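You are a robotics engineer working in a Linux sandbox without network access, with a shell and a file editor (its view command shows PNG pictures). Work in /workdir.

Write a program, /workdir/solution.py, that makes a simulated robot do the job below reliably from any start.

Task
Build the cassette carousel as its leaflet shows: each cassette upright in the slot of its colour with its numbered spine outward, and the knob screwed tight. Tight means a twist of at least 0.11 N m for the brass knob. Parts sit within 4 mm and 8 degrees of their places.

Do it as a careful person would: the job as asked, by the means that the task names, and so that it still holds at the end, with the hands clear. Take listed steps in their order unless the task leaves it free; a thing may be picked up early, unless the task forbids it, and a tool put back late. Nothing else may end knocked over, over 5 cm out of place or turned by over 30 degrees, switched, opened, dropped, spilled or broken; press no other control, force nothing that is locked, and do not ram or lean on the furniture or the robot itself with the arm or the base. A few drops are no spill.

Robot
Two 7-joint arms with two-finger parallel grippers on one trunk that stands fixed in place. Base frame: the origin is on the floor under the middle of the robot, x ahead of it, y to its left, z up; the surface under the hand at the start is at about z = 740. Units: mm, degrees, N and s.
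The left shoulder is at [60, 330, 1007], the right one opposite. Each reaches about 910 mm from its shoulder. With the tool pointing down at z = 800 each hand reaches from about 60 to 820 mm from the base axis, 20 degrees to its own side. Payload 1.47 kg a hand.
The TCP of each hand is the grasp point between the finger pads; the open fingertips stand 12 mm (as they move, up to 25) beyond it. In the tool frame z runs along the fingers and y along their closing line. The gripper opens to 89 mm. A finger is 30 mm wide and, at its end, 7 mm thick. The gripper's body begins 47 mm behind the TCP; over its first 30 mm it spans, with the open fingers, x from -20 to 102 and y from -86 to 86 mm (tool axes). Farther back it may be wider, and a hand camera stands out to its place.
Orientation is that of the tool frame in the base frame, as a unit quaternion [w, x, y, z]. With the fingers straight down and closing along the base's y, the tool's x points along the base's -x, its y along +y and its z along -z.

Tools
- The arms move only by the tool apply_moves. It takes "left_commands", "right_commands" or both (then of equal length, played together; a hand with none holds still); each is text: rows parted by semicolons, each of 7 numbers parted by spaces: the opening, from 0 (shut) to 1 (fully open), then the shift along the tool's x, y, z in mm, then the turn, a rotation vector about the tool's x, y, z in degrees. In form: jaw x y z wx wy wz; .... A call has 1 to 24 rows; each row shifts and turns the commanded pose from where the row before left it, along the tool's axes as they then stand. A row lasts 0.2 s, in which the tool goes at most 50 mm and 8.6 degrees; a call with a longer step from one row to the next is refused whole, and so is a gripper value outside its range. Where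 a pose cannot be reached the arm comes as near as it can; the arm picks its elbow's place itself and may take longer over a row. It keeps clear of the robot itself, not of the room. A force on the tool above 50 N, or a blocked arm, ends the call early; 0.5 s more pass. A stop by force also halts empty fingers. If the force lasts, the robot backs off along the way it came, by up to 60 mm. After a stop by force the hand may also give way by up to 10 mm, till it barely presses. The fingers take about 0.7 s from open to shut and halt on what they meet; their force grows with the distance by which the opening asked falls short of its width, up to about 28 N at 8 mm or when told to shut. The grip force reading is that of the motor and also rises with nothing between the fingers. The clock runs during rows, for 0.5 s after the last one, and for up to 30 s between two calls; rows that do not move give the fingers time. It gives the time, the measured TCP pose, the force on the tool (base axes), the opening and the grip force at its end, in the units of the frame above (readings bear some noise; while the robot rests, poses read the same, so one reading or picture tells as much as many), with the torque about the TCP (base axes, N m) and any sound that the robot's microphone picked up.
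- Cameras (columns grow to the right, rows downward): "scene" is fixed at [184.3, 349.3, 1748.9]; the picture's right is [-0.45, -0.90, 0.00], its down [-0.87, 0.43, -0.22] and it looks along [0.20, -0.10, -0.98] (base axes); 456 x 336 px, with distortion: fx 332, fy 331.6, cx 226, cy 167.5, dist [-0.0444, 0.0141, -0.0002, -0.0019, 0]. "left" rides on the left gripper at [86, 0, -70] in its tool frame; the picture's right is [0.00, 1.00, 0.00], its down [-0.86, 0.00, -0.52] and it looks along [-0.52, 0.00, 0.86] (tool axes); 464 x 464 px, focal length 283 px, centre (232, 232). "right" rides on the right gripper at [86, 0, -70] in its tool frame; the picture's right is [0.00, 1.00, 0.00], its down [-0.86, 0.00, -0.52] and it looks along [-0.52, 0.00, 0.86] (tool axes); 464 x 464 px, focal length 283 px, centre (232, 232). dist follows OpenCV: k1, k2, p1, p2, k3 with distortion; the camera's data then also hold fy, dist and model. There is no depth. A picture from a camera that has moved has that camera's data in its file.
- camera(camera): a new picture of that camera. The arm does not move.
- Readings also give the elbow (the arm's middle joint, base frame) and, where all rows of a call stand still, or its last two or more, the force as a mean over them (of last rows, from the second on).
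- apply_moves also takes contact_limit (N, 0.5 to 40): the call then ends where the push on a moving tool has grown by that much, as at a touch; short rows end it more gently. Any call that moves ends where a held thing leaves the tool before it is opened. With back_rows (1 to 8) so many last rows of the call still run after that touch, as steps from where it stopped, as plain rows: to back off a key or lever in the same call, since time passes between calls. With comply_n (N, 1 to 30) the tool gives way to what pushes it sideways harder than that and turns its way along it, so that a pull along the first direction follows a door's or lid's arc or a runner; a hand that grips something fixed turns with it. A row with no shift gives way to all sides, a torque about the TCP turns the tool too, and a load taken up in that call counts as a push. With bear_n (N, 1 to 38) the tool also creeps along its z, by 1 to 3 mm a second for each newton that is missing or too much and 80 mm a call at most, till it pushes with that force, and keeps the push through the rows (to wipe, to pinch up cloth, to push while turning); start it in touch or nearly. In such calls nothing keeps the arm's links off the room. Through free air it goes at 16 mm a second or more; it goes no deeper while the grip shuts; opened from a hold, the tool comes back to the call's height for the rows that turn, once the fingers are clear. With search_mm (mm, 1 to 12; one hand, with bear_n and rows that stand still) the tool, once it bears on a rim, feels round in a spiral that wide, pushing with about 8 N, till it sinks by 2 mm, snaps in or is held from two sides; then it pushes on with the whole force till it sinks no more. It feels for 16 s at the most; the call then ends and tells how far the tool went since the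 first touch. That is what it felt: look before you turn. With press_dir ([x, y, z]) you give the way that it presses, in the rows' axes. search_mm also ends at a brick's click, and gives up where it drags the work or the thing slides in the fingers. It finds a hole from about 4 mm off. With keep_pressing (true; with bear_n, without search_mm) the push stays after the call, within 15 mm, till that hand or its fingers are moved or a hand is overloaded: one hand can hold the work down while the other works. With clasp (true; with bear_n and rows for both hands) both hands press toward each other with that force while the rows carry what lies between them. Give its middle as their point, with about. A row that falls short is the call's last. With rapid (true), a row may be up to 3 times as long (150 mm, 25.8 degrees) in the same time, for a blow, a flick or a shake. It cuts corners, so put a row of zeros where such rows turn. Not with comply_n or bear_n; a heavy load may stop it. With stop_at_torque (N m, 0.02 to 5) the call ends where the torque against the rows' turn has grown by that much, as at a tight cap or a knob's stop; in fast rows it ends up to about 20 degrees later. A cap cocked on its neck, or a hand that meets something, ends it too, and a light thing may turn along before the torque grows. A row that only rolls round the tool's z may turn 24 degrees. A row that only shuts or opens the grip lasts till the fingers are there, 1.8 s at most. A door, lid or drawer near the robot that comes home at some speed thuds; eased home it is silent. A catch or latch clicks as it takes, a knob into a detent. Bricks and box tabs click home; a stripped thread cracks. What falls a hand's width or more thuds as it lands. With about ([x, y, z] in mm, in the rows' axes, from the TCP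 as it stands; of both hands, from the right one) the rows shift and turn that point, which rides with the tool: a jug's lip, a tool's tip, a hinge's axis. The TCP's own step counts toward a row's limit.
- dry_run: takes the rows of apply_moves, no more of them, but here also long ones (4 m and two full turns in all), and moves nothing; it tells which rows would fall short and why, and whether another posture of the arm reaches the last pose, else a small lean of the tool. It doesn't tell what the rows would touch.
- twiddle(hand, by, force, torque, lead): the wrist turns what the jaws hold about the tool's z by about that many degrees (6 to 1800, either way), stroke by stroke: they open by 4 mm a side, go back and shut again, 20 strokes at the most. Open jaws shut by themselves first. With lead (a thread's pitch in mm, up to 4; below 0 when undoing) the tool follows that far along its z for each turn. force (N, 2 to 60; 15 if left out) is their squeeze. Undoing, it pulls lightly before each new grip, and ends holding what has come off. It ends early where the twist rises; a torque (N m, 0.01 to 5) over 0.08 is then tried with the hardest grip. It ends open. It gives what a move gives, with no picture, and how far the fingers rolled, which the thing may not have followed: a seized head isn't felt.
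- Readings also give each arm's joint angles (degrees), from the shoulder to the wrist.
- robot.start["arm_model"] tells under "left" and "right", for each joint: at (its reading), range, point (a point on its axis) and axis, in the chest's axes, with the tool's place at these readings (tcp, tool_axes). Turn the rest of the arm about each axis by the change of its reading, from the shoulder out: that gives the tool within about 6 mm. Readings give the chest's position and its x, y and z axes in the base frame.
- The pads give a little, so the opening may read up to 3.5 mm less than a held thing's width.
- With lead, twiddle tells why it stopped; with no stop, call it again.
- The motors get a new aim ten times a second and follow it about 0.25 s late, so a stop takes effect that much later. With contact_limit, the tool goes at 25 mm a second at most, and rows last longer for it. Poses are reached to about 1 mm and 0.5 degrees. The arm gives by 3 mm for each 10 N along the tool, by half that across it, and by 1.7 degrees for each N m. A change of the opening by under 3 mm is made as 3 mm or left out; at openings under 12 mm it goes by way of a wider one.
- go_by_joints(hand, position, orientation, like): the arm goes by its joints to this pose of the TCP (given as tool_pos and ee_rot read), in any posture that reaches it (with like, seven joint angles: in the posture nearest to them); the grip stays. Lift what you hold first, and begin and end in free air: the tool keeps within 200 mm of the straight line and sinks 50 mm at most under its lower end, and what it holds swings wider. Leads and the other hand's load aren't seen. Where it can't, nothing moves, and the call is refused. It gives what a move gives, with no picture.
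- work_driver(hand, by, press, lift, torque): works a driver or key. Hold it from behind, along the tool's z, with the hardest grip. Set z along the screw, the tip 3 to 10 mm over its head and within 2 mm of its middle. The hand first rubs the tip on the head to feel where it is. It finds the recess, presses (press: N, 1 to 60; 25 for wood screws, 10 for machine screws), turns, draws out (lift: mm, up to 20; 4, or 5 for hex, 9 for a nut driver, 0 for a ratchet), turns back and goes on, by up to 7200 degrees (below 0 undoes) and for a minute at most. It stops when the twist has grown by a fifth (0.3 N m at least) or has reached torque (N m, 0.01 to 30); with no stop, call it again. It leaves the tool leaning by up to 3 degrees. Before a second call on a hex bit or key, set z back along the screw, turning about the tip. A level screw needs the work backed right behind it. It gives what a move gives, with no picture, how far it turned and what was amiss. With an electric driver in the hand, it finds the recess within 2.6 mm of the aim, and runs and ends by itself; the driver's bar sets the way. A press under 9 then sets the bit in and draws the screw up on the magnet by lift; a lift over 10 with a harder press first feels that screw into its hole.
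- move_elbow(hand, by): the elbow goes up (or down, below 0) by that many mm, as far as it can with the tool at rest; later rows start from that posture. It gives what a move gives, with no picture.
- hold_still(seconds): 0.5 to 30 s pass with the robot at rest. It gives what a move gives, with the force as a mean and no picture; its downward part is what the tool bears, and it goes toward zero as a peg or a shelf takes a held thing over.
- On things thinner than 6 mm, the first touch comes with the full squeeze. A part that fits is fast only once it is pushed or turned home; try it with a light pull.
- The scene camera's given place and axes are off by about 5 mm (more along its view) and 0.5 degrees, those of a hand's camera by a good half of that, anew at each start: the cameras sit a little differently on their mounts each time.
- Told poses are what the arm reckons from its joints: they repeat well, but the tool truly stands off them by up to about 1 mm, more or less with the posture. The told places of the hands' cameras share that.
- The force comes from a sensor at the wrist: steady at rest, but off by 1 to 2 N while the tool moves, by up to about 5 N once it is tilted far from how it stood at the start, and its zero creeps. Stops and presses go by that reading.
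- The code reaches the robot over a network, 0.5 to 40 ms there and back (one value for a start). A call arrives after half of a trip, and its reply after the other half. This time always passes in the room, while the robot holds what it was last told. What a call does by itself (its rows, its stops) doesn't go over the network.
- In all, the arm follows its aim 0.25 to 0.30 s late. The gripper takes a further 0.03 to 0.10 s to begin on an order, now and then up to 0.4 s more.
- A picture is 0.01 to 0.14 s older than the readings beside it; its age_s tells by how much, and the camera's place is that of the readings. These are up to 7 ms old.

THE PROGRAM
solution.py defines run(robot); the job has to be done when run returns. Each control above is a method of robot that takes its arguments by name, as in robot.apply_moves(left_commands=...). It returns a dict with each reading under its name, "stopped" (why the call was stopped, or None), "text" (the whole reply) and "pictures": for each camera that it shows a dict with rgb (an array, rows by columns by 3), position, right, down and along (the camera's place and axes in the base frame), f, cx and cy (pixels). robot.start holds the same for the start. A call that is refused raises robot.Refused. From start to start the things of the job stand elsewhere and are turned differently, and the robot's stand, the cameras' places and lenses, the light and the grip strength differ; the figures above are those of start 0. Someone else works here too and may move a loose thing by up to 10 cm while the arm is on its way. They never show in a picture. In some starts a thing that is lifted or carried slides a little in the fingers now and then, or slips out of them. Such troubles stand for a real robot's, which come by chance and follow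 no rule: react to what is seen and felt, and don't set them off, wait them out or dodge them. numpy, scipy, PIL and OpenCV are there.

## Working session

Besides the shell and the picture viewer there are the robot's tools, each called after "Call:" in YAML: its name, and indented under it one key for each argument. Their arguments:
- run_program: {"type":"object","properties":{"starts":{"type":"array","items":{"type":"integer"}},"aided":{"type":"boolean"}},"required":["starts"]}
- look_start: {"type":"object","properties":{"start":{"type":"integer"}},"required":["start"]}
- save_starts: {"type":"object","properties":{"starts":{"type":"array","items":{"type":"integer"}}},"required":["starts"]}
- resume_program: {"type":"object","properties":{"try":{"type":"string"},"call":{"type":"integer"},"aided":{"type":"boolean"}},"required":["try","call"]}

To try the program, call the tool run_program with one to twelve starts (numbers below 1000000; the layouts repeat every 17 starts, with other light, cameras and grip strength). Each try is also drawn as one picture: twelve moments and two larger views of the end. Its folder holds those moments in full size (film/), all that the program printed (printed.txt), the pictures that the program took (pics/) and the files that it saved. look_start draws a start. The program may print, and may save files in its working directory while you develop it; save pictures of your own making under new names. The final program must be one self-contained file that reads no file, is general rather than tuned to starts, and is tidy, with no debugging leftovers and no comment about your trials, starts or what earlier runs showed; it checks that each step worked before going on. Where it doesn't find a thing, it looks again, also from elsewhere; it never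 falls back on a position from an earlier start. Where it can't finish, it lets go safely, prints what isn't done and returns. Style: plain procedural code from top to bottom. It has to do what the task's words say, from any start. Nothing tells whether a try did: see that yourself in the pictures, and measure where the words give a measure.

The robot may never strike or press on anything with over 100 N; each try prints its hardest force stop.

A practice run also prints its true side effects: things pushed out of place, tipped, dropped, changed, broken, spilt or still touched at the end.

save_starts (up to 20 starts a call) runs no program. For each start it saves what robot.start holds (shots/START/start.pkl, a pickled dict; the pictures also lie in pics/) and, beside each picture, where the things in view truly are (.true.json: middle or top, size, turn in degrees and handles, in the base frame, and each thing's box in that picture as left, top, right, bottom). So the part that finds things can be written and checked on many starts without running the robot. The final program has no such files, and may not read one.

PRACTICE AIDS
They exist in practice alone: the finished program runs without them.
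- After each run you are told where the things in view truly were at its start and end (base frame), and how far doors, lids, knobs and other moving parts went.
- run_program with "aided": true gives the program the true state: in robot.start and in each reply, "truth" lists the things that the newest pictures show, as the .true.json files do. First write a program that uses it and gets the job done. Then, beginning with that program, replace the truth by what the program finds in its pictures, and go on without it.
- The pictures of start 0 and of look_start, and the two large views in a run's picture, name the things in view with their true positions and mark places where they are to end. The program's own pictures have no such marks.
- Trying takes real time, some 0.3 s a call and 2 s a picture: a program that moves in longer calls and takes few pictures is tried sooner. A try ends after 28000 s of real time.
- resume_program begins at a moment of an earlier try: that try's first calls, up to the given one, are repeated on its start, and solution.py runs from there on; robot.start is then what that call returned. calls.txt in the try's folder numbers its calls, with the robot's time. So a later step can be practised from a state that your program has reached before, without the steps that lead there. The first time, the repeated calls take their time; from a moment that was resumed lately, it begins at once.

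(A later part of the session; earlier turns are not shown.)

```bash
cd /workdir && cat src/f_room.py src/g_watch.py
```

```text
# ---------------------------------------------------------------- room to move
# What stands on the table is taken as upright prisms with rounded corners:
# rows of x, y, yaw, half length, half width, rounding and top.

TABLE_TOP = [0, 0, 0, 5000, 5000, 0, TABLE]


def prisms_of(model, pose):
    rows = []
    for piece in model.pieces:
        corners = placed(pose, piece.corners)
        plan = cv2.convexHull(corners[:, :2].astype(np.float32))
        (x, y), (length, width), yaw = cv2.minAreaRect(plan)
        rounding = min(length, width) / 2 * (cv2.contourArea(plan) < 0.82 * length * width)
        rows.append([x, y, yaw, length / 2 - rounding, width / 2 - rounding, rounding, corners[:, 2].max()])
    return rows


def fixtures(leaflet, rack, platter, shoulder):
    """What stays put: the leaflet, the rack, the walls beside and behind them, the arm's base and the other kit."""
    steps = [[*placed(leaflet, [97 + 15.5 * k, 0, 0])[:2], azimuth(leaflet[:3, 0]), 97 - 15.5 * k, 210, 0, TABLE + 44.2 * (k + 1)]
             for k in range(6)]
    return [*steps,
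            *prisms_of(RACK, rack),
            [0, rack[1, 3] + 189 + 1000, 0, 5000, 1000, 0, 3000],
            [leaflet[0, 3] + 260 + 1000, 0, 0, 1000, 5000, 0, 3000],
            [*shoulder[:2], 0, 0, 0, 70, shoulder[2]],
            [0, platter[1, 3] - 140 - 1000, 0, 5000, 1000, 0, TABLE + 185]]


def obstacles(job, without=()):
    names = [name for name in job.poses if name not in (job.held, *without, *job.lost)]
    return np.array([*job.fixtures, *[row for name in names for row in prisms_of(SHAPES[name], pose_of(job, name))]])


def plan_distance(points, prisms):
    """From each point to each prism, seen from above."""
    x, y = points[..., 0, None] - prisms[:, 0], points[..., 1, None] - prisms[:, 1]
    cos, sin = np.cos(np.radians(prisms[:, 2])), np.sin(np.radians(prisms[:, 2]))
    along, across = np.abs(x * cos + y * sin) - prisms[:, 3], np.abs(y * cos - x * sin) - prisms[:, 4]
    return outside(along, across) - prisms[:, 5]


def outside(a, b):
    return np.hypot(np.maximum(a, 0), np.maximum(b, 0)) + np.minimum(np.maximum(a, b), 0)


def finger_balls(gap):
    """Balls that fill the fingers, as rows of x, y, z and radius in the tool frame."""
    return np.array([[x * (15 - r), side * (gap / 2 + r), fingertip(gap) - depth, r] for side in (-1, 1) for x in (-1, 0, 1)
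                     for depth, r in ((3.5, 3.5), (11, 4.5), (21, 6), (33, 6))])


def body_balls(gap):
    knuckles = [[0, side * (gap / 2 + y), z, r] for side in (-1, 1) for y, z, r in ((13, -24, 10), (20, -40, 13), (27, -58, 15))]
    return np.array([*knuckles, [0, -28, -69, 22], [0, 0, -69, 22], [0, 28, -69, 22], [0, -20, -110, 32], [0, 20, -110, 32],
                     [0, 0, -150, 48], [0, 0, -200, 45], [0, 0, -250, 45], [0, 0, -290, 48],
                     [-38, 0, -102, 24], [92, 0, -80, 25], [62, 0, -104, 16]], float)


def on_tool(chain, balls):
    centres = chain.tcp[:, None] + balls[:, :3] @ chain.tool.transpose(0, 2, 1)
    return np.concatenate([centres, np.broadcast_to(balls[:, 3:], (*centres.shape[:2], 1))], -1)


def arm_balls(chain, gap):
    """Balls that fill the hand's body and the forearm, for each posture."""
    elbow, wrist = chain.points[:, 3:4], chain.points[:, 5:6]
    centres = np.hstack([elbow + (wrist - elbow) * np.linspace(0, 1, 6)[:, None], elbow + 70 * chain.axes[:, 3:4]])
    return np.hstack([on_tool(chain, body_balls(gap)), np.dstack([centres, np.full(centres.shape[:2], 55)])])


def clearance(balls, prisms, wider=0.0):
    """For each set of balls, the least distance to each prism."""
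    balls, prisms = balls.astype(np.float32), prisms.astype(np.float32)
    return (outside(plan_distance(balls, prisms) - wider, balls[..., 2:3] - prisms[:, 6]) - balls[..., 3:]).min(1)


def crowding(distances, margin):
    return np.sum(np.maximum(1 - distances / margin, 0) ** 2, -1)


def rate(job, ways, gap, prisms, beside=(), spare=0.0):
    """How well the arm can go each of these ways; minus infinity where it can't.

    A way is a few stances. It must keep clear of the prisms throughout, and at
    its first stance also of those beside it, with some mm and degrees to spare.
    """
    worth, least = np.zeros(len(ways)), np.full(len(ways), 15.0)
    left, joints = np.arange(len(ways)), None
    for k in range(ways.shape[1]):
        if not len(left):
            break
        joints, room = postures(job.arm, ways[left, k], joints)
        chain, around = links(job.arm, joints), np.vstack([prisms, TABLE_TOP, *(beside if k == 0 else ())])
        fingers = clearance(on_tool(chain, finger_balls(gap)), around)
        body = clearance(arm_balls(chain, gap), around)
        least[left] = np.minimum(least[left], room)
        worth[left] -= 10 * crowding(fingers, 8) + 25 * crowding(body, 25)
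        worth[left] -= 0.04 * np.abs(joints - reading(job, "joint angles")).max(1) * (k == 0)
        able = (room > spare) & (fingers.min(1) > 0) & (body.min(1) > 3 + spare / 2)
        worth[left[~able]] = -np.inf
        left, joints = left[able], joints[able]
    return worth + least


def choose(job, ways, gap, prisms, liking=0.0, **options):
    """The best of these ways that the arm can go, or None."""
    worth = rate(job, ways, gap, prisms, **options) + liking
    return ways[np.argmax(worth)] if np.isfinite(worth).any() else None


def with_lift(stances, by):
    return np.stack([stances, raised(stances, by)], 1)


def rising(arm, stance, heights, seed=None):
    """Stances and postures straight above this stance, at these heights or as near as the arm gets."""
    stances = np.tile(stance, (len(heights), 1))
    stances[:, 2] = np.maximum(heights, stance[2])
    if seed is None:
        seed = postures(arm, stance[None])[0][0]
    joints, room = postures(arm, stances, np.tile(seed, (len(heights), 1)))
    last = np.maximum(np.cumsum(np.cumprod(room > -6)) - 1, 0)
    return stances[last], joints[last]


def along_joints(route, step):
    pairs = zip(route[:-1], route[1:])
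    return np.vstack([np.linspace(a, b, int(np.abs((b - a) / [1, 1, 1, 1, 1.5, 1.5, 2]).max() / step) + 2)[1:] for a, b in pairs])


def home(arm, height):
    """A stance from which the arm gets anywhere on its side of the table."""
    heading = -25 * arm.outboard
    return np.array([*(arm.shoulder + 430 * level(heading))[:2], height, heading, 0, 0])


def travel(job, goal):
    """Go up as far as is needed, over to the goal by the joints, and down to it."""
    arm, now, prisms = job.arm, stance_now(job), np.vstack([obstacles(job), TABLE_TOP])
    heights = np.arange(min(now[2], goal[2]), max(now[2], goal[2], TABLE + 380) + 1, 20)
    ups, firsts = rising(arm, now, heights, reading(job, "joint angles"))
    _, lasts = rising(arm, goal, heights)
    _, middles = rising(arm, home(arm, heights[0]), heights)
    load = finger_balls(max(arm.gap, job.width * bool(job.held)))
    if job.held:
        points = placed(job.grip, SHAPES[job.held].edges[:, 0])
        points = points[::len(points) // 150 + 1]
        load = np.vstack([load, np.column_stack([points, np.full(len(points), 2)])])
    best = (np.inf,)
    for height, up, first, last, between in zip(heights, ups, firsts, lasts, middles):
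        for via in ([], [np.append(between[:6], first[6]), np.append(between[:6], last[6])]):
            cost = 0.05 * (height - heights[0]) + 4 * len(via)
            if cost < best[0]:
                chain = links(arm, np.vstack([first, along_joints([first, *via, last], 2.0)]))
                balls = np.hstack([on_tool(chain, load), arm_balls(chain, arm.gap)])
                near = prisms[plan_distance(chain.tcp, prisms).min(0) < 350]
                cost += 100 * crowding(clearance(balls, near, wider=25).min(0), 20)
                if cost < best[0]:
                    best = (cost, up, [*via, last], clearance(balls, near).min())
    cost, up, route, least = best
    log("  travel", now, "to", goal, "up", up[2], "via", len(route) - 1, "cost", cost, "least", least)
    if least < 0:
        raise Trouble("there is no free way for the hand")
    if up[2] > now[2] + 2:
        go(job, up)
    for joints in along_joints([reading(job, "joint angles"), *route], 35.0):
        swing_to(job, joints)
    go(job, goal)


def withdraw(job):
    """Take the hand straight up, then to where it is clear of everything."""
    now = stance_now(job)
    go(job, rising(job.arm, now, np.arange(now[2], max(now[2], TABLE + 280) + 1, 10), reading(job, "joint angles"))[0][-1], 20)
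    travel(job, home(job.arm, TABLE + 340))


def look_at(job, spot, distance, sides, tilt=25):
    """Pictures of a spot, taken with the camera about so far round from the arm's line and the hand about so tilted."""
    options, views = stances_with(CAMERA + distance * SIGHT, spot, ALL_ROUND, range(-20, 60, 10)), []
    for side in sides:
        off = np.abs(wrap(options[:, 3] - bearing_from(job.arm, spot) - side))
        way = choose(job, options[:, None], job.arm.gap, obstacles(job), -0.5 * off - 0.8 * np.abs(options[:, 4] - tilt), spare=3)
        if way is not None:
            travel(job, way[0])
            views.append(look(job))
    return views

# ---------------------------------------------------------------- keeping track of the parts

SURE, LIKELY = 0.8, 0.5        # how well an outline has to fit a picture
TABLE_LOW, TABLE_HIGH = np.array([160, -270]), np.array([960, 640])
VIEWPOINTS = [(400, 380, 110, 25), (660, 380, 25, 31), (680, 130, 0, 31),
              (640, -110, -20, 31), (400, -90, -100, 25), (380, 140, -30, 20)]


def others_than(job, name):
    """The other things whose places are known, as (model, pose) pairs."""
    own = {name, *(set(job.built) - set(SLOTS) if name == "foot" else ())}
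    return [(SHAPES[other], pose_of(job, other)) for other in job.poses if other not in own | job.lost]


def blockers_for(job, name, spot=None):
    """What may hide the thing from the camera, where it is or at this spot."""
    here = pose_of(job, name)[:2, 3] if spot is None else spot[:2]
    return [(model, pose) for model, pose in others_than(job, name) if np.linalg.norm(pose[:2, 3] - here) < 130 + model.radius]


def vacant(job, spots, name):
    """The spots where no other thing stands."""
    without = [name, *(job.built if name == "foot" else ())]
    return spots[plan_distance(spots, obstacles(job, without)).min(1) > GRIPS[name][0] / 2 - 8]


def overview(job, offset=(0, 0)):
    """Pictures of the whole of this side of the table, from above everything on it."""
    views = []
    for x, y, side, tilt in VIEWPOINTS:
        spot = np.array([x + offset[0], y + offset[1], TABLE])
        stance = stances_with(CAMERA + 400 * SIGHT, spot, [bearing_from(job.arm, spot) + side], [tilt])
        swing_to(job, postures(job.arm, stance)[0][0])
        views.append(look(job))
    return views


def look_round(job, spot):
    """Pictures from three sides of a spot, with the fingers straight down."""
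    outward = bearing_from(job.arm, spot)
    reach = min(np.linalg.norm((spot - job.arm.shoulder)[:2]), 610)
    place = job.arm.shoulder[:2] + reach * level(outward)[:2]
    views = []
    for height, side in ((300, -125), (260, -125), (260, 0), (260, 125), (300, 125)):
        stance = np.array([*place, TABLE + height, outward + side, 0, 0])
        if height > 260 and not views:
            swing_to(job, postures(job.arm, stance[None])[0][0])
        elif height > 260:
            go(job, stance)
        else:
            follow(job, [stance])
            views.append(look(job))
    return views


def find_all(job, views):
    """Find the parts in these pictures; gives the name of the first that is missing, if any."""
    coarse, fine = grid(TABLE_LOW, TABLE_HIGH, 5), grid(TABLE_LOW, TABLE_HIGH, 3)
    found = candidates(shape(*DISC), views, coarse, [np.eye(4)], 1)
    fit, platter = turned_to_fit(SHAPES["platter"], found[0][1], views) if found else (0, None)
    if fit < 0.4:
        return "platter"
    fit, foot = (candidates(SHAPES["foot"], views, coarse, [np.eye(4)], 2) or [(0, None)])[0]
    if fit < 0.35:
        return "foot"
    views += look_round(job, foot[:3, 3])
    things = [[SHAPES["platter"], platter], [SHAPES["foot"], foot]]
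    job.lens = calibrate(views, things, job.lens)
    job.poses = {"platter": things[0][1], "foot": things[1][1]}
    rack, cassettes = find_rack(views, coarse[np.linalg.norm(coarse - platter[:3, 3], axis=1) > 200])
    if rack is None:
        return "cassettes"
    job.poses.update(cassettes)
    behind = grid((rack[0, 3] + 60, -100), (TABLE_HIGH[0] + 60, 500), 5)
    fit, leaflet = candidates(LEAFLET, views, behind, [pose_at([0, 0, 0], yaw) for yaw in range(-12, 13, 2)], 3)[0]
    log("leaflet", fit, leaflet[:3, 3], azimuth(leaflet[:3, 0]))
    job.fixtures = fixtures(leaflet, rack, job.poses["platter"], job.arm.shoulder)
    for name in ("crown", "column", "bearing", "knob"):
        found = candidates(SHAPES[name], views, vacant(job, fine, name), [np.eye(4)], 4, others_than(job, name))
        log(name, [(round(fit, 2), np.round(pose[:2, 3]).tolist()) for fit, pose in found])
        if not found or found[0][0] < LIKELY:
            return name
        job.poses[name] = found[0][1]
    things = [[CASSETTE_TOP if name in SLOTS else SHAPES[name], pose] for name, pose in job.poses.items()]
    job.lens = calibrate(views, things, job.lens, (2.5, 2, 2))
    for name, (_, pose) in zip(job.poses, things):
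        job.poses[name] = pose_at([*pose[:2, 3], TABLE + 4 * (name in SLOTS)], azimuth(pose[:3, 0]))
    job.table = Delaunay(np.vstack([placed(pose, SHAPES[name].corners[::7])[:, :2] for name, pose in job.poses.items()]))
    job.tints = {colour: tint_of(views, job.poses[colour], (-28, -5, 109), (28, 5, 109)) for colour in SLOTS}
    job.tints["table"] = tint_at(views, free_spots(job, "knob", 20)).mean()
    log("lens", job.lens)
    return None


def survey(job):
    set_gap(job, FULL_GAP)
    go(job, raised(stance_now(job), max(TABLE + 320 - stance_now(job)[2], 0)))
    for offset in ((0, 0), (-40, -50), (30, 20)):
        missing = find_all(job, overview(job, offset))
        if not missing:
            return
    raise Trouble(f"the {missing} can't be found")


def stands(pose):
    return lean_of(pose) < 3


def slotted(job, name):
    return name == "platter" or name == "foot" and "platter" in job.built


def refit(job, name, views):
    """How well a thing fits these pictures where it is thought to be, and its pose there."""
    turns = name in SLOTS or slotted(job, name) or not stands(job.poses[name])
    return refine(shape_of(job, name), job.poses[name], views, [2, 2, 0, 0, 0, 2 * turns], blockers=blockers_for(job, name))


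def has_colour(views, name, pose):
    tint = tint_of(views, pose, (-28, -5, 109), (28, 5, 109))
    return abs(wrap(np.degrees(np.angle(tint)) - HUES[SLOTS.index(name)])) < 14


def seek(job, name, views, reach):
    """The best fit and pose of a thing that stands on the table within this reach of where it was."""
    was, model, blockers = job.poses[name], shape_of(job, name), blockers_for(job, name)
    spots = grid(was[:2, 3] - reach, was[:2, 3] + reach, 3)
    if name in SLOTS:
        turns = [pose_at([0, 0, z], azimuth(was[:3, 0]) + yaw) for yaw in range(-80, 90, 10) for z in (0, 4)]
        found = [pair for pair in candidates(CASSETTE_TOP, views, spots, turns, 10, blockers) if has_colour(views, name, pair[1])]
    elif slotted(job, name):
        lift = SEATS["platter"][2, 3] * (name == "foot")
        disc = shape(*[moved_piece(piece, pose_at(lift * UP)) for piece in DISC])
        found = [turned_to_fit(model, pose_at(pose[:3, 3], azimuth(was[:3, 0]) - 22), views, blockers, lift, job.built)
                 for _, pose in candidates(disc, views, vacant(job, spots, name), [np.eye(4)], 2, blockers)]
    else:
        found = candidates(model, views, vacant(job, spots, name), [np.eye(4)], 4, blockers)
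    return max(found, key=lambda pair: pair[0], default=(0, was))


def best_guess(job, name, views, reach):
    """A thing's fit and pose where it was, or wherever it has been pushed to."""
    fit, pose = refit(job, name, views)
    if fit < SURE and stands(pose):
        return max((fit + 0.05, pose), seek(job, name, views, reach), key=lambda pair: pair[0])
    return fit, pose


def relocate(job, name):
    """Look at a thing till it is seen at rest. Tells whether it is still where it was, and gives the last picture."""
    was, stance = job.poses[name], stance_now(job)
    for _ in range(6):
        last, view = job.poses[name], look(job)
        fit, pose = best_guess(job, name, [view], 130)
        log("  relocate", name, fit, pose[:3, 3], azimuth(pose[:3, 0]), "moved", (pose - last)[:2, 3])
        if fit < LIKELY:
            fit, pose = best_guess(job, name, look_at(job, last[:3, 3], 340, (-70, 70)), 170)
            log("  seek", name, fit, pose[:3, 3])
            if fit < LIKELY:
                raise Trouble(f"the {name} isn't where it was")
            if apart(pose, was) >= 8:
                job.poses[name] = pose
                return False, view
            travel(job, stance)
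        job.poses[name] = pose
        if apart(pose, last) < 3:
            return apart(pose, was) < 8, view
    raise Trouble(f"the {name} doesn't come to rest")


def check_grip(job, view):
    """Follow the held part if it has slid or swung between the fingers, and tell whether it is seen there.

    Only its edges along the closing line show that.
    """
    model, pose, blockers = SHAPES[job.held], view.tool @ job.grip, blockers_for(job, job.held)
    model = SimpleNamespace(**{**vars(model), "edges": model.edges[np.abs(unit(model.edges[:, 1]) @ job.grip[1, :3]) > 0.6]})
    axes = pose_at([0, 0, 0], azimuth(view.tool[:3, 1]) + 90)[:3, :3]
    still, _ = refine(model, pose, [view], [0.3, 0.2, 0.3, 0, 0.2, 0], axes, blockers)
    fit, slid = refine(model, pose, [view], [0.3, 0.2, 6, 0, 2, 0], axes, blockers, placed(view.tool, [0, 0, 12]))
    log("  grip", job.held, still, fit, (slid - pose)[:3, 3] @ axes, lean_of(slid))
    if fit > max(1.25 * still + 0.05, LIKELY):
        job.grip = np.linalg.inv(view.tool) @ slid
    return fit > 0.35


# ---------------------------------------------------------------- finding what has fallen or been knocked

def maps_for(job, name, views):
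    slot = spun(pose_of(job, "platter"), 45 * SLOTS.index(name))
    return [colour_maps(view, job.tints, name, others_than(job, name), [(SLOT, slot)]) for view in views]


def round_model(name):
    """What to look for of a round part, and the leans with which it may lie."""
    if name == "platter":
        return shape(*DISC), (0, 8, 16, 24)
    return SHAPES[name], (0, 25, 50, 74, 90) if name in EITHER_WAY_UP else (0, 25, 50, 74, 90, 135, 180)


def examine(job, name, spot):
    """Look at a spot from three sides; gives the fit and pose of the part that lies there, whichever way."""
    set_gap(job, FULL_GAP)
    views = look_at(job, spot, 380 if name == "platter" else 270, (-120, 0, 120), tilt=0)
    blockers = blockers_for(job, name, spot)
    if len(views) < 2:
        return 0, None
    if name in SLOTS:
        fit, pose = fit_cassette(views, maps_for(job, name, views), spot, blockers)
    else:
        fit, pose = fit_round(*round_model(name), views, spot, blockers)
    if name in EITHER_WAY_UP and lean_of(pose) > 90:
        pose = pose @ pose_at(SHAPES[name].height * UP, 0, 180)
    if stands(pose):
        height = TABLE if pose[2, 3] < TABLE + 2 else pose[2, 3]
        pose = pose_at([*middle_of(name, pose)[:2], height], azimuth(pose[:3, 0]))
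    if name == "platter":
        pose = turned_to_fit(SHAPES[name], pose, views, blockers)[1]
    log("  examined", name, fit, middle_of(name, pose), "lean", lean_of(pose), "x", pose[:3, 0])
    return fit, pose


def likely_spots(job, name, views):
    """Where the middle of a lost part may be, going by these pictures; the likeliest come first."""
    was, prisms = job.poses[name][:3, 3], obstacles(job)

    def in_the_open(points):
        return clearance(np.column_stack([points, np.full(len(points), 3)])[:, None], prisms).min(1) > 0

    if name in SLOTS:
        spots = np.vstack([grid(TABLE_LOW, TABLE_HIGH + 100, 6, TABLE + z) for z in (14, 40, 70, 100, 140)])
        maps = [cv2.GaussianBlur(colours, (0, 0), 6) for colours in maps_for(job, name, views)]
        seen = sum(sample(colours, project(view, spots)[:, None])[:, 0] for view, colours in zip(views, maps))
        votes = seen[:, 0] / (seen[:, 3] + 1) * in_the_open(spots)
        for _ in range(4):
            spot = spots[votes.argmax()]
            votes[np.linalg.norm((spots - spot)[:, :2], axis=1) < 60] = 0
            yield spot
        return
    model, leans = round_model(name)
    near = np.vstack([grid(was[:2] - 130, was[:2] + 130, 3, z) for z in (TABLE, TABLE + 17, TABLE + 37, was[2])])
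    for spots, ways in ((near, lying(model, leans[:1], 15)), (grid(TABLE_LOW, TABLE_HIGH + 100, 4), lying(model, leans[::2], 15)),
                        (near, lying(model, leans, 15))):
        spots = spots[in_the_open(spots + model.height / 2 * UP)]
        for fit, pose in candidates(model, views, spots, ways, 5, others_than(job, name))[:2]:
            log("  rough", name, fit, middle_of(name, pose), lean_of(pose))
            if fit > 0.4:
                yield middle_of(name, pose)


def search(job, name, spots):
    """Examine these spots in turn for a lost part."""
    best = (0, None)
    for spot in spots:
        best = max(best, examine(job, name, spot), key=lambda pair: pair[0])
        if best[0] > SURE:
            break
    if best[0] < LIKELY + 0.1:
        raise Trouble(f"the {name} can't be found")
    job.poses[name] = best[1]
    job.lost.discard(name)


def take_stock(job):
    """Look over the table and find whatever isn't where it was."""
    set_gap(job, FULL_GAP)
    views = overview(job)
    for name in sorted(job.lost & {"bearing", "platter", "column", "crown"}):
        on_spindle = job.poses["foot"] @ pose_at((heights_for(name)[0] - TABLE) * UP)
        if refine(round_model(name)[0], on_spindle, views, [1, 1, 1, 0, 0, 0], blockers=blockers_for(job, "foot"))[0] > SURE:
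            job.lost.discard(name)
            job.built.append(name)
    fit, pose = best_guess(job, "foot", views, 200)
    log("  stock foot", fit, pose[:3, 3])
    if fit < 0.4:
        raise Trouble("the foot can't be found")
    job.poses["foot"] = pose
    for name in set(job.poses) - set(job.built) - job.lost:
        fit, pose = refit(job, name, views)
        log("  stock", name, fit, apart(pose, job.poses[name]))
        if fit < LIKELY + 0.1 or apart(pose, job.poses[name]) > 4:
            job.lost.add(name)
    for name in [name for name in ORDER if name in job.lost]:
        search(job, name, likely_spots(job, name, views))
```

```bash
cd /workdir && cat src/h_hands.py
```

```text
# ---------------------------------------------------------------- taking and setting down

SMALL_TILTS = [0, 10, 20, 30, 40, 50, -10, -20, -30]
CASSETTE_TILTS = [0, 10, 20, 30]
PROBES = [(0, 0), (0, 1.5), (0, -1.5), (1.8, 0.8), (-1.8, -0.8), (1.8, -1), (-1.8, 1)]


def open_gap(width):
    return min(width + 15, FULL_GAP)


def grasps(name, pose, headings, tilts):
    """Stances that take an upright part, with the fingers' lowest corner at its grip height."""
    width, low = GRIPS[name]
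    stances = stances_with([0, 0, 0], pose[:3, 3], headings, tilts)
    lean, tip = np.radians(stances[:, 4]), fingertip(width)
    on_axis = np.column_stack([np.interp(stances[:, 4], [-35, 0, 25], [5, 0, -8]), 0 * lean, 0 * lean + tip - 6])
    stances[:, :2] -= np.einsum("nij,nj->ni", tool_axes(*stances[:, 3:].T), on_axis)[:, :2]
    stances[:, 2] += low + tip * np.cos(lean) + 15 * np.abs(np.sin(lean))
    return stances


def headings_for(name, pose):
    """A cassette is taken by its faces with the camera at its back, a round part from any side."""
    return [azimuth(pose[:3, 0]) + 180] if name in SLOTS else ALL_ROUND


def plan_grasp(job, name, tilts, extra=()):
    """The best stance with one of these tilts for taking an upright part, or None."""
    pose = job.poses[name]
    if not tilts or not stands(pose):
        return None
    options = grasps(name, pose, headings_for(name, pose), tilts)
    way = choose(job, with_lift(options, 85 if name == "foot" else 130), open_gap(GRIPS[name][0]),
                 np.vstack([obstacles(job), *extra]), -1.5 * np.abs(options[:, 4]))
    return None if way is None else way[0]


def above(name, pose, stance):
    """How far the hand has to rise from this stance for the fingers to clear the part."""
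    lowest = placed(tool_pose(stance), finger_balls(40)[:, :3])[:, 2].min() - 3.5
    return (placed(pose, SHAPES[name].corners)[:, 2].max() - lowest) / np.cos(np.radians(stance[5]))


def pick(job, name, stance, width):
    """Look at a part from just above it and, unless it has been moved, take it. Tells whether it is held."""
    was = job.poses[name]
    rise = above(name, was, stance)
    set_gap(job, open_gap(width))
    travel(job, raised(stance, rise + 50))
    if not relocate(job, name)[0]:
        return False
    pose = job.poses[name]
    change = pose @ np.linalg.inv(was)
    stance = np.array([*placed(change, stance[:3]), stance[3] + azimuth(change[:3, 0]), *stance[4:]])
    go(job, raised(stance, rise + 10))
    go(job, raised(stance, 6), 5, contact_limit=5)
    follow(job, [stance], 2, contact_limit=5)
    if apart(measured_pose(job), tool_pose(stance)) > 3:
        raise Trouble(f"the fingers met something at the {name}")
    set_gap(job, 0)
    log("  picked", name, stance, "gap", reading(job, "finger_gap"))
    if not width - 5 < reading(job, "finger_gap") < width + 2.5:
        set_gap(job, open_gap(width))
        raise Trouble(f"the fingers didn't close on the {name} as they should")
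    now = stance_now(job)
    job.grip = np.linalg.inv(tool_pose([*now[:3], stance[3], now[4], stance[5]])) @ pose
    job.grip[1, 3] = 0
    job.held, job.width = name, width
    go(job, raised(now, 12 if stands(pose) else 45), 4)
    return True


def upright_tilt(grips):
    """The tilt of the hand at which a part in such a grip is upright."""
    return np.degrees(np.arctan2(grips[..., 0, 2], -grips[..., 2, 2]))


def holding_at(job, pose, headings=None):
    """Stances that hold the part upright at this pose, turned as the pose says unless headings are given."""
    tilt = upright_tilt(job.grip)
    if headings is None:
        headings = [azimuth(pose[:3, 0]) - azimuth(tool_axes(0.0, tilt) @ job.grip[:3, 0])]
    return stances_with(job.grip[:3, 3], pose[:3, 3], headings, [tilt])


def let_go(job):
    name, pose, now = job.held, pose_of(job, job.held), stance_now(job)
    job.held, job.poses[name] = None, pose
    set_gap(job, open_gap(job.width))
    top = placed(pose, SHAPES[name].corners)[:, 2].max()
    go(job, raised(now, above(name, pose, now) + 20 + max(STUD_TOP - top, 0) * (name in ("platter", "column"))
                   * (apart(pose, job.poses["foot"]) < 90)), 15)


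def finished_bulk(job):
    return [*job.poses["foot"][:2, 3], 0, 0, 0, 108, TABLE + 146]


def on_table(job, spots, radius):
    """Whether a circle round each spot lies within where the parts stood at first, and so on the table."""
    rim = spots[:, None] + radius * level(ALL_ROUND[::6])
    return np.all(job.table.find_simplex(rim[..., :2]) >= 0, axis=1)


def free_spots(job, name, radius, keep_clear=()):
    """A few spots within reach where there is and will be room for the part, the best first."""
    spots = grid(TABLE_LOW, TABLE_HIGH, 10)
    reach = np.linalg.norm((spots - job.arm.shoulder)[:, :2], axis=1)
    prisms = np.vstack([obstacles(job, [name]), *keep_clear, *([] if name == "platter" else [finished_bulk(job)])])
    room = plan_distance(spots, prisms).min(1) - radius
    worth = np.minimum(room, 55) - 0.03 * np.linalg.norm((spots - pose_of(job, name)[:3, 3])[:, :2], axis=1)
    worth -= 0.3 * np.maximum(reach - 620, 0)
    worth[(room < 6) | (reach < 280) | (reach > 780) | ~on_table(job, spots, 0.7 * radius)] = -np.inf
    chosen = []
    while len(chosen) < 12 and np.isfinite(worth.max()):
        chosen.append(spots[worth.argmax()])
        worth[np.linalg.norm(spots - chosen[-1], axis=1) < 35] = -np.inf
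    return np.reshape(chosen, (-1, 3))


def ways_to_rest(name, grips, width):
    """For parts in these grips: each lean with which they can be let go, and what speaks against it for each grip."""
    corners = SHAPES[name].corners[ConvexHull(SHAPES[name].corners).vertices]
    fingers, body, ways = finger_balls(width), body_balls(open_gap(width)), {}
    for lean, cost in [(side * lean, cost) for lean, cost in RESTS[name].items() for side in (-1, 1)]:
        tilts = wrap(upright_tilt(grips) + lean)
        up = tool_axes(0 * tilts, tilts)[:, 2]
        floor = (np.einsum("ni,nij->nj", up, grips[:, :3, :3]) @ corners.T).min(1) + np.sum(up * grips[:, :3, 3], 1)
        low_fingers, low_body = ((up @ balls[:, :3].T - balls[:, 3]).min(1) - floor for balls in (fingers, body))
        against = 10 * cost + 0.3 * np.maximum(np.abs(tilts - 5) - 45, 0) + 0.5 * np.maximum(30 - low_body, 0)
        ways[lean] = np.where((low_fingers > 0.5) & (low_body > 8) & (tilts > -60) & (tilts < 95), against, np.inf)
    return ways


def resting(name, grip, lean):
    """For a part that is to rest with this lean: the hand's tilt, the tool's point that comes onto the spot, and the room it takes."""
    tilt = wrap(upright_tilt(grip) + lean)
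    corners = placed(grip, SHAPES[name].corners) @ tool_axes(0.0, tilt).T
    point = np.append((corners.min(0) + corners.max(0))[:2] / 2, corners[:, 2].min())
    return tilt, point @ tool_axes(0.0, tilt), np.linalg.norm((corners - point)[:, :2], axis=1).max()


def plan_rest(job, name, grip, width, lean, keep_clear=()):
    """The spot and heading for setting a part down with this lean, or None."""
    tilt, point, radius = resting(name, grip, lean)
    spots = free_spots(job, name, radius + 15 * (lean % 90 != 0), keep_clear)
    if not len(spots):
        return None
    options = np.vstack([stances_with(point, spot, ALL_ROUND[::2], [tilt]) for spot in spots])
    worth = rate(job, with_lift(options, 80), open_gap(width), obstacles(job, [name]), spare=3)
    worth -= 1.5 * np.repeat(np.arange(len(spots)), len(ALL_ROUND[::2]))
    best = np.argmax(worth)
    return (spots[best // len(ALL_ROUND[::2])], options[best, 3]) if np.isfinite(worth[best]) else None


def set_down(job, keep_clear=()):
    """Put the held part on a free spot of the table, standing if the hand can manage that."""
    name = job.held
    ways = ways_to_rest(name, job.grip[None], job.width)
    for lean in sorted((lean for lean in ways if np.isfinite(ways[lean][0])), key=lambda lean: ways[lean][0]):
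        plan = plan_rest(job, name, job.grip, job.width, lean, keep_clear)
        if plan:
            break
    else:
        raise Trouble(f"there is no room to set the {name} down")

    def stance():
        tilt, point, _ = resting(name, job.grip, lean)
        return stances_with(point, plan[0], [plan[1]], [tilt])[0]

    travel(job, raised(stance(), 25))
    check_grip(job, look(job))
    log("  rest", name, lean, stance())
    follow(job, [raised(stance(), 20), raised(stance(), 6)], 5, contact_limit=4) or shift(job, -14 * UP, 1.5, contact_limit=4)
    let_go(job)
    search(job, name, [middle_of(name, job.poses[name])])


def holds(name, pose):
    """Many ways to take a part as it lies: for each waist its width, the stances and how well the pads cover it."""
    random, tilts = np.random.default_rng(0), np.repeat(np.arange(-50, 81, 10), 60)
    for k, (width, across, low, high) in enumerate(WAISTS[name]):
        core = np.array([[x, 0, z] for x in np.linspace(-across, across, across // 3 + 1) for z in np.linspace(low, high, 18)])
        spins = [90 * k, 90 * k + 180] if name in SLOTS else np.degrees(np.arctan2(pose[2, 1], pose[2, 0])) + np.arange(0, 360, 20)
        stances, covers = [], []
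        for frame in [spun(pose, spin) for spin in spins if abs(spun(pose, spin)[2, 1]) < 0.8]:
            heading, cant = azimuth(frame[:3, 1]) + 90, np.degrees(np.arcsin(frame[2, 1]))
            axes, points = tool_axes(heading + 0 * tilts, tilts, cant + 0 * tilts), placed(frame, core)
            pads = random.uniform([-10, 0, -20], [10, 0, -2], (len(tilts), 3)) + fingertip(width) * UP
            places = random.choice(points, len(tilts)) - np.einsum("nij,nj->ni", axes, pads)
            under = (points - places[:, None]) @ axes - (fingertip(width) - 12) * UP
            covers.append(np.exp(-np.sum((under / 12) ** 2, -1)).sum(1))
            stances.append(np.column_stack([places, heading + 0 * tilts, tilts, cant + 0 * tilts]))
        if stances:
            yield width, np.vstack(stances), np.concatenate(covers) / np.max(covers)


def depth_in(model, points):
    """How far outside a model each point lies, at least."""
    return np.min([(points @ piece.planes[:, :3].T + piece.planes[:, 3]).max(-1) for piece in model.pieces], axis=0)


def plan_regrasp(job, name, keep_clear):
    """The stance and width for taking a part, however it lies, so that it can be set down better; or None."""
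    pose, prisms, plans = job.poses[name], obstacles(job, [name]), []
    near = np.vstack([prisms[plan_distance(pose[:3, 3], prisms) < 400], TABLE_TOP])
    for width, stances, covers in holds(name, pose):
        tools = SimpleNamespace(tcp=stances[:, :3], tool=tool_axes(*stances[:, 3:].T))
        hand = on_tool(tools, np.vstack([finger_balls(open_gap(width)), body_balls(open_gap(width))]))
        keep = np.flatnonzero((covers > 0.2) & (clearance(on_tool(tools, finger_balls(width)), near).min(1) > 2)
                              & (clearance(hand, near).min(1) > 0.5))
        keep = [k for k in keep if np.all(depth_in(SHAPES[name], placed(np.linalg.inv(pose), hand[k, :, :3])) > hand[k, :, 3] + 1)]
        if not keep:
            continue
        grips = np.array([np.linalg.inv(tool_pose(stance)) @ pose for stance in stances[keep]])
        worth = rate(job, with_lift(stances[keep], 110), open_gap(width), prisms) + 25 * covers[keep]
        worth -= 0.15 * np.linalg.norm(grips[:, :3, :3] @ (SHAPES[name].height / 2 * UP) + grips[:, :3, 3] - 12 * UP, axis=1)
        worth -= 0.2 * np.abs(stances[keep, 5]) + 0.2 * np.maximum(np.abs(stances[keep, 4] - 10) - 35, 0) + 8 * (width > 60)
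        for lean, against in ways_to_rest(name, grips, width).items():
            plans += [(value, stance, width, grip, lean) for value, stance, grip in zip(worth - against, stances[keep], grips)
                      if np.isfinite(value)]
    tried = set()
    for value, stance, width, grip, lean in sorted(plans, key=lambda plan: -plan[0]):
        kind = (width, lean, round(upright_tilt(grip) / 10))
        if kind not in tried and plan_rest(job, name, grip, width, lean, keep_clear):
            log("  regrasp", name, value, stance, width, "lean", lean, "tilt", upright_tilt(grip) + lean, "tried", len(tried))
            return stance, width
        tried.add(kind)
    return None


def restand(job, name, keep_clear=()):
    """Take a part that lies badly or is in the way, and set it down on a free spot."""
    plan = plan_regrasp(job, name, keep_clear)
    if plan is None:
        raise Trouble(f"the hand can't get at the {name}")
    if pick(job, name, *plan):
        set_down(job, keep_clear)


# ---------------------------------------------------------------- putting parts in

def heights_for(name):
    """For the part's underside: where it comes to rest, where it enters, and where it is brought from."""
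    if name in SLOTS:
        return TABLE + SEATS[name][2, 3], SLOT_LIP, STUD_TOP - 15
    return {"bearing": SHOULDER - 1.5, "knob": STUD_TOP - 4}.get(name, TABLE + SEATS[name][2, 3]), STUD_TOP, STUD_TOP + 22


def tilts_for(job, name):
    """The tilts of the hand with which the part can be put into its place."""
    seat, _, start = heights_for(name)
    pose, prisms = job.poses["foot"] @ SEATS[name], obstacles(job, [name])
    pose[2, 3] = seat
    tilts = CASSETTE_TILTS if name in SLOTS else {"platter": [-35, -40, -45], "knob": [0]}.get(name, SMALL_TILTS)
    return [tilt for tilt in tilts if choose(job, with_lift(grasps(name, pose, headings_for(name, pose), [tilt]), start - seat),
                                             open_gap(GRIPS[name][0]), prisms, spare=2) is not None]


def sink(job, seat, entry):
    """Lower the held part till it bears, slowly at the entry and at the seat, giving way sideways.

    Gives the height of its underside, and the way that it was pushed aside.
    """
    rest, height, snags = reading(job, "wrist_force"), pose_of(job, job.held)[2, 3], 0
    start = pose_of(job, job.held)[:2, 3]
    while height > seat - 4 and snags < 4:
        push, gliding = (reading(job, "wrist_force") - rest)[:2], seat + 7 < height < entry - 16
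        aside = unit(push) * np.clip(0.25 * (np.linalg.norm(push) - 0.6), 0, 0.8)
        way = min(25, height - seat - 4) if gliding else 6
        stopped = shift(job, [*aside, -way], 5 if gliding else 1, contact_limit=8 if gliding else 4)
        before, height = height, pose_of(job, job.held)[2, 3]
        log("    sink", height, reading(job, "wrist_force") - rest)
        if stopped or before - height < 0.3 * way:
            snags += 1 if gliding else 4
    return height, pose_of(job, job.held)[:2, 3] - start


def put_in(job):
    """Bring the held part to its seat on the carousel; the hand still holds it there."""
    name = job.held
    seat, entry, start = heights_for(name)
    heading, probes = None, list(PROBES)

    def stances_at(height, probe=(0, 0), headings=None):
        pose = job.poses["foot"] @ SEATS[name] @ pose_at([*probe, 0])
        pose[2, 3] = height
        return holding_at(job, pose, None if name in SLOTS else headings)

    for _ in range(len(PROBES) + 3):
        if heading is None:
            way = choose(job, with_lift(stances_at(seat, headings=ALL_ROUND), start - seat), open_gap(job.width), obstacles(job), spare=-4)
            if way is None:
                raise Trouble(f"the hand can't get at the place of the {name}")
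            heading = way[0, 3]
            travel(job, stances_at(start, headings=[heading])[0])
            if name in SLOTS:
                stayed, view = relocate(job, "foot")
                check_grip(job, view)
                if not stayed:
                    heading = None
                    continue
                go(job, stances_at(STUD_TOP - 20)[0])
                go(job, stances_at(entry + 20)[0], 15)
        stayed, view = relocate(job, "foot") if name != "platter" else (True, look(job))
        if not check_grip(job, view):
            raise Trouble(f"the {name} doesn't sit in the fingers as it did")
        if not stayed:
            heading = None
            continue
        for height in (entry + 12, entry + 5):
            go(job, stances_at(height, probes[0], [heading])[0], 4, contact_limit=4)
        log("  aim", name, (pose_of(job, name) - job.poses["foot"] @ SEATS[name])[:2, 3], probes[0])
        height, aside = sink(job, seat, entry)
        if seat - 4 <= height < seat + (2 if name == "knob" else 4):
            return
        go(job, raised(stance_now(job), entry + 20 - height), 10)
        tried = probes.pop(0)
        if np.linalg.norm(aside) > 0.5:
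            probes.insert(0, tried + 1.5 * aside @ pose_of(job, "foot")[:2, :2] @ SEATS[name][:2, :2])
        if height < seat or not probes:
            break
    raise Trouble(f"the {name} doesn't go into its place")
```

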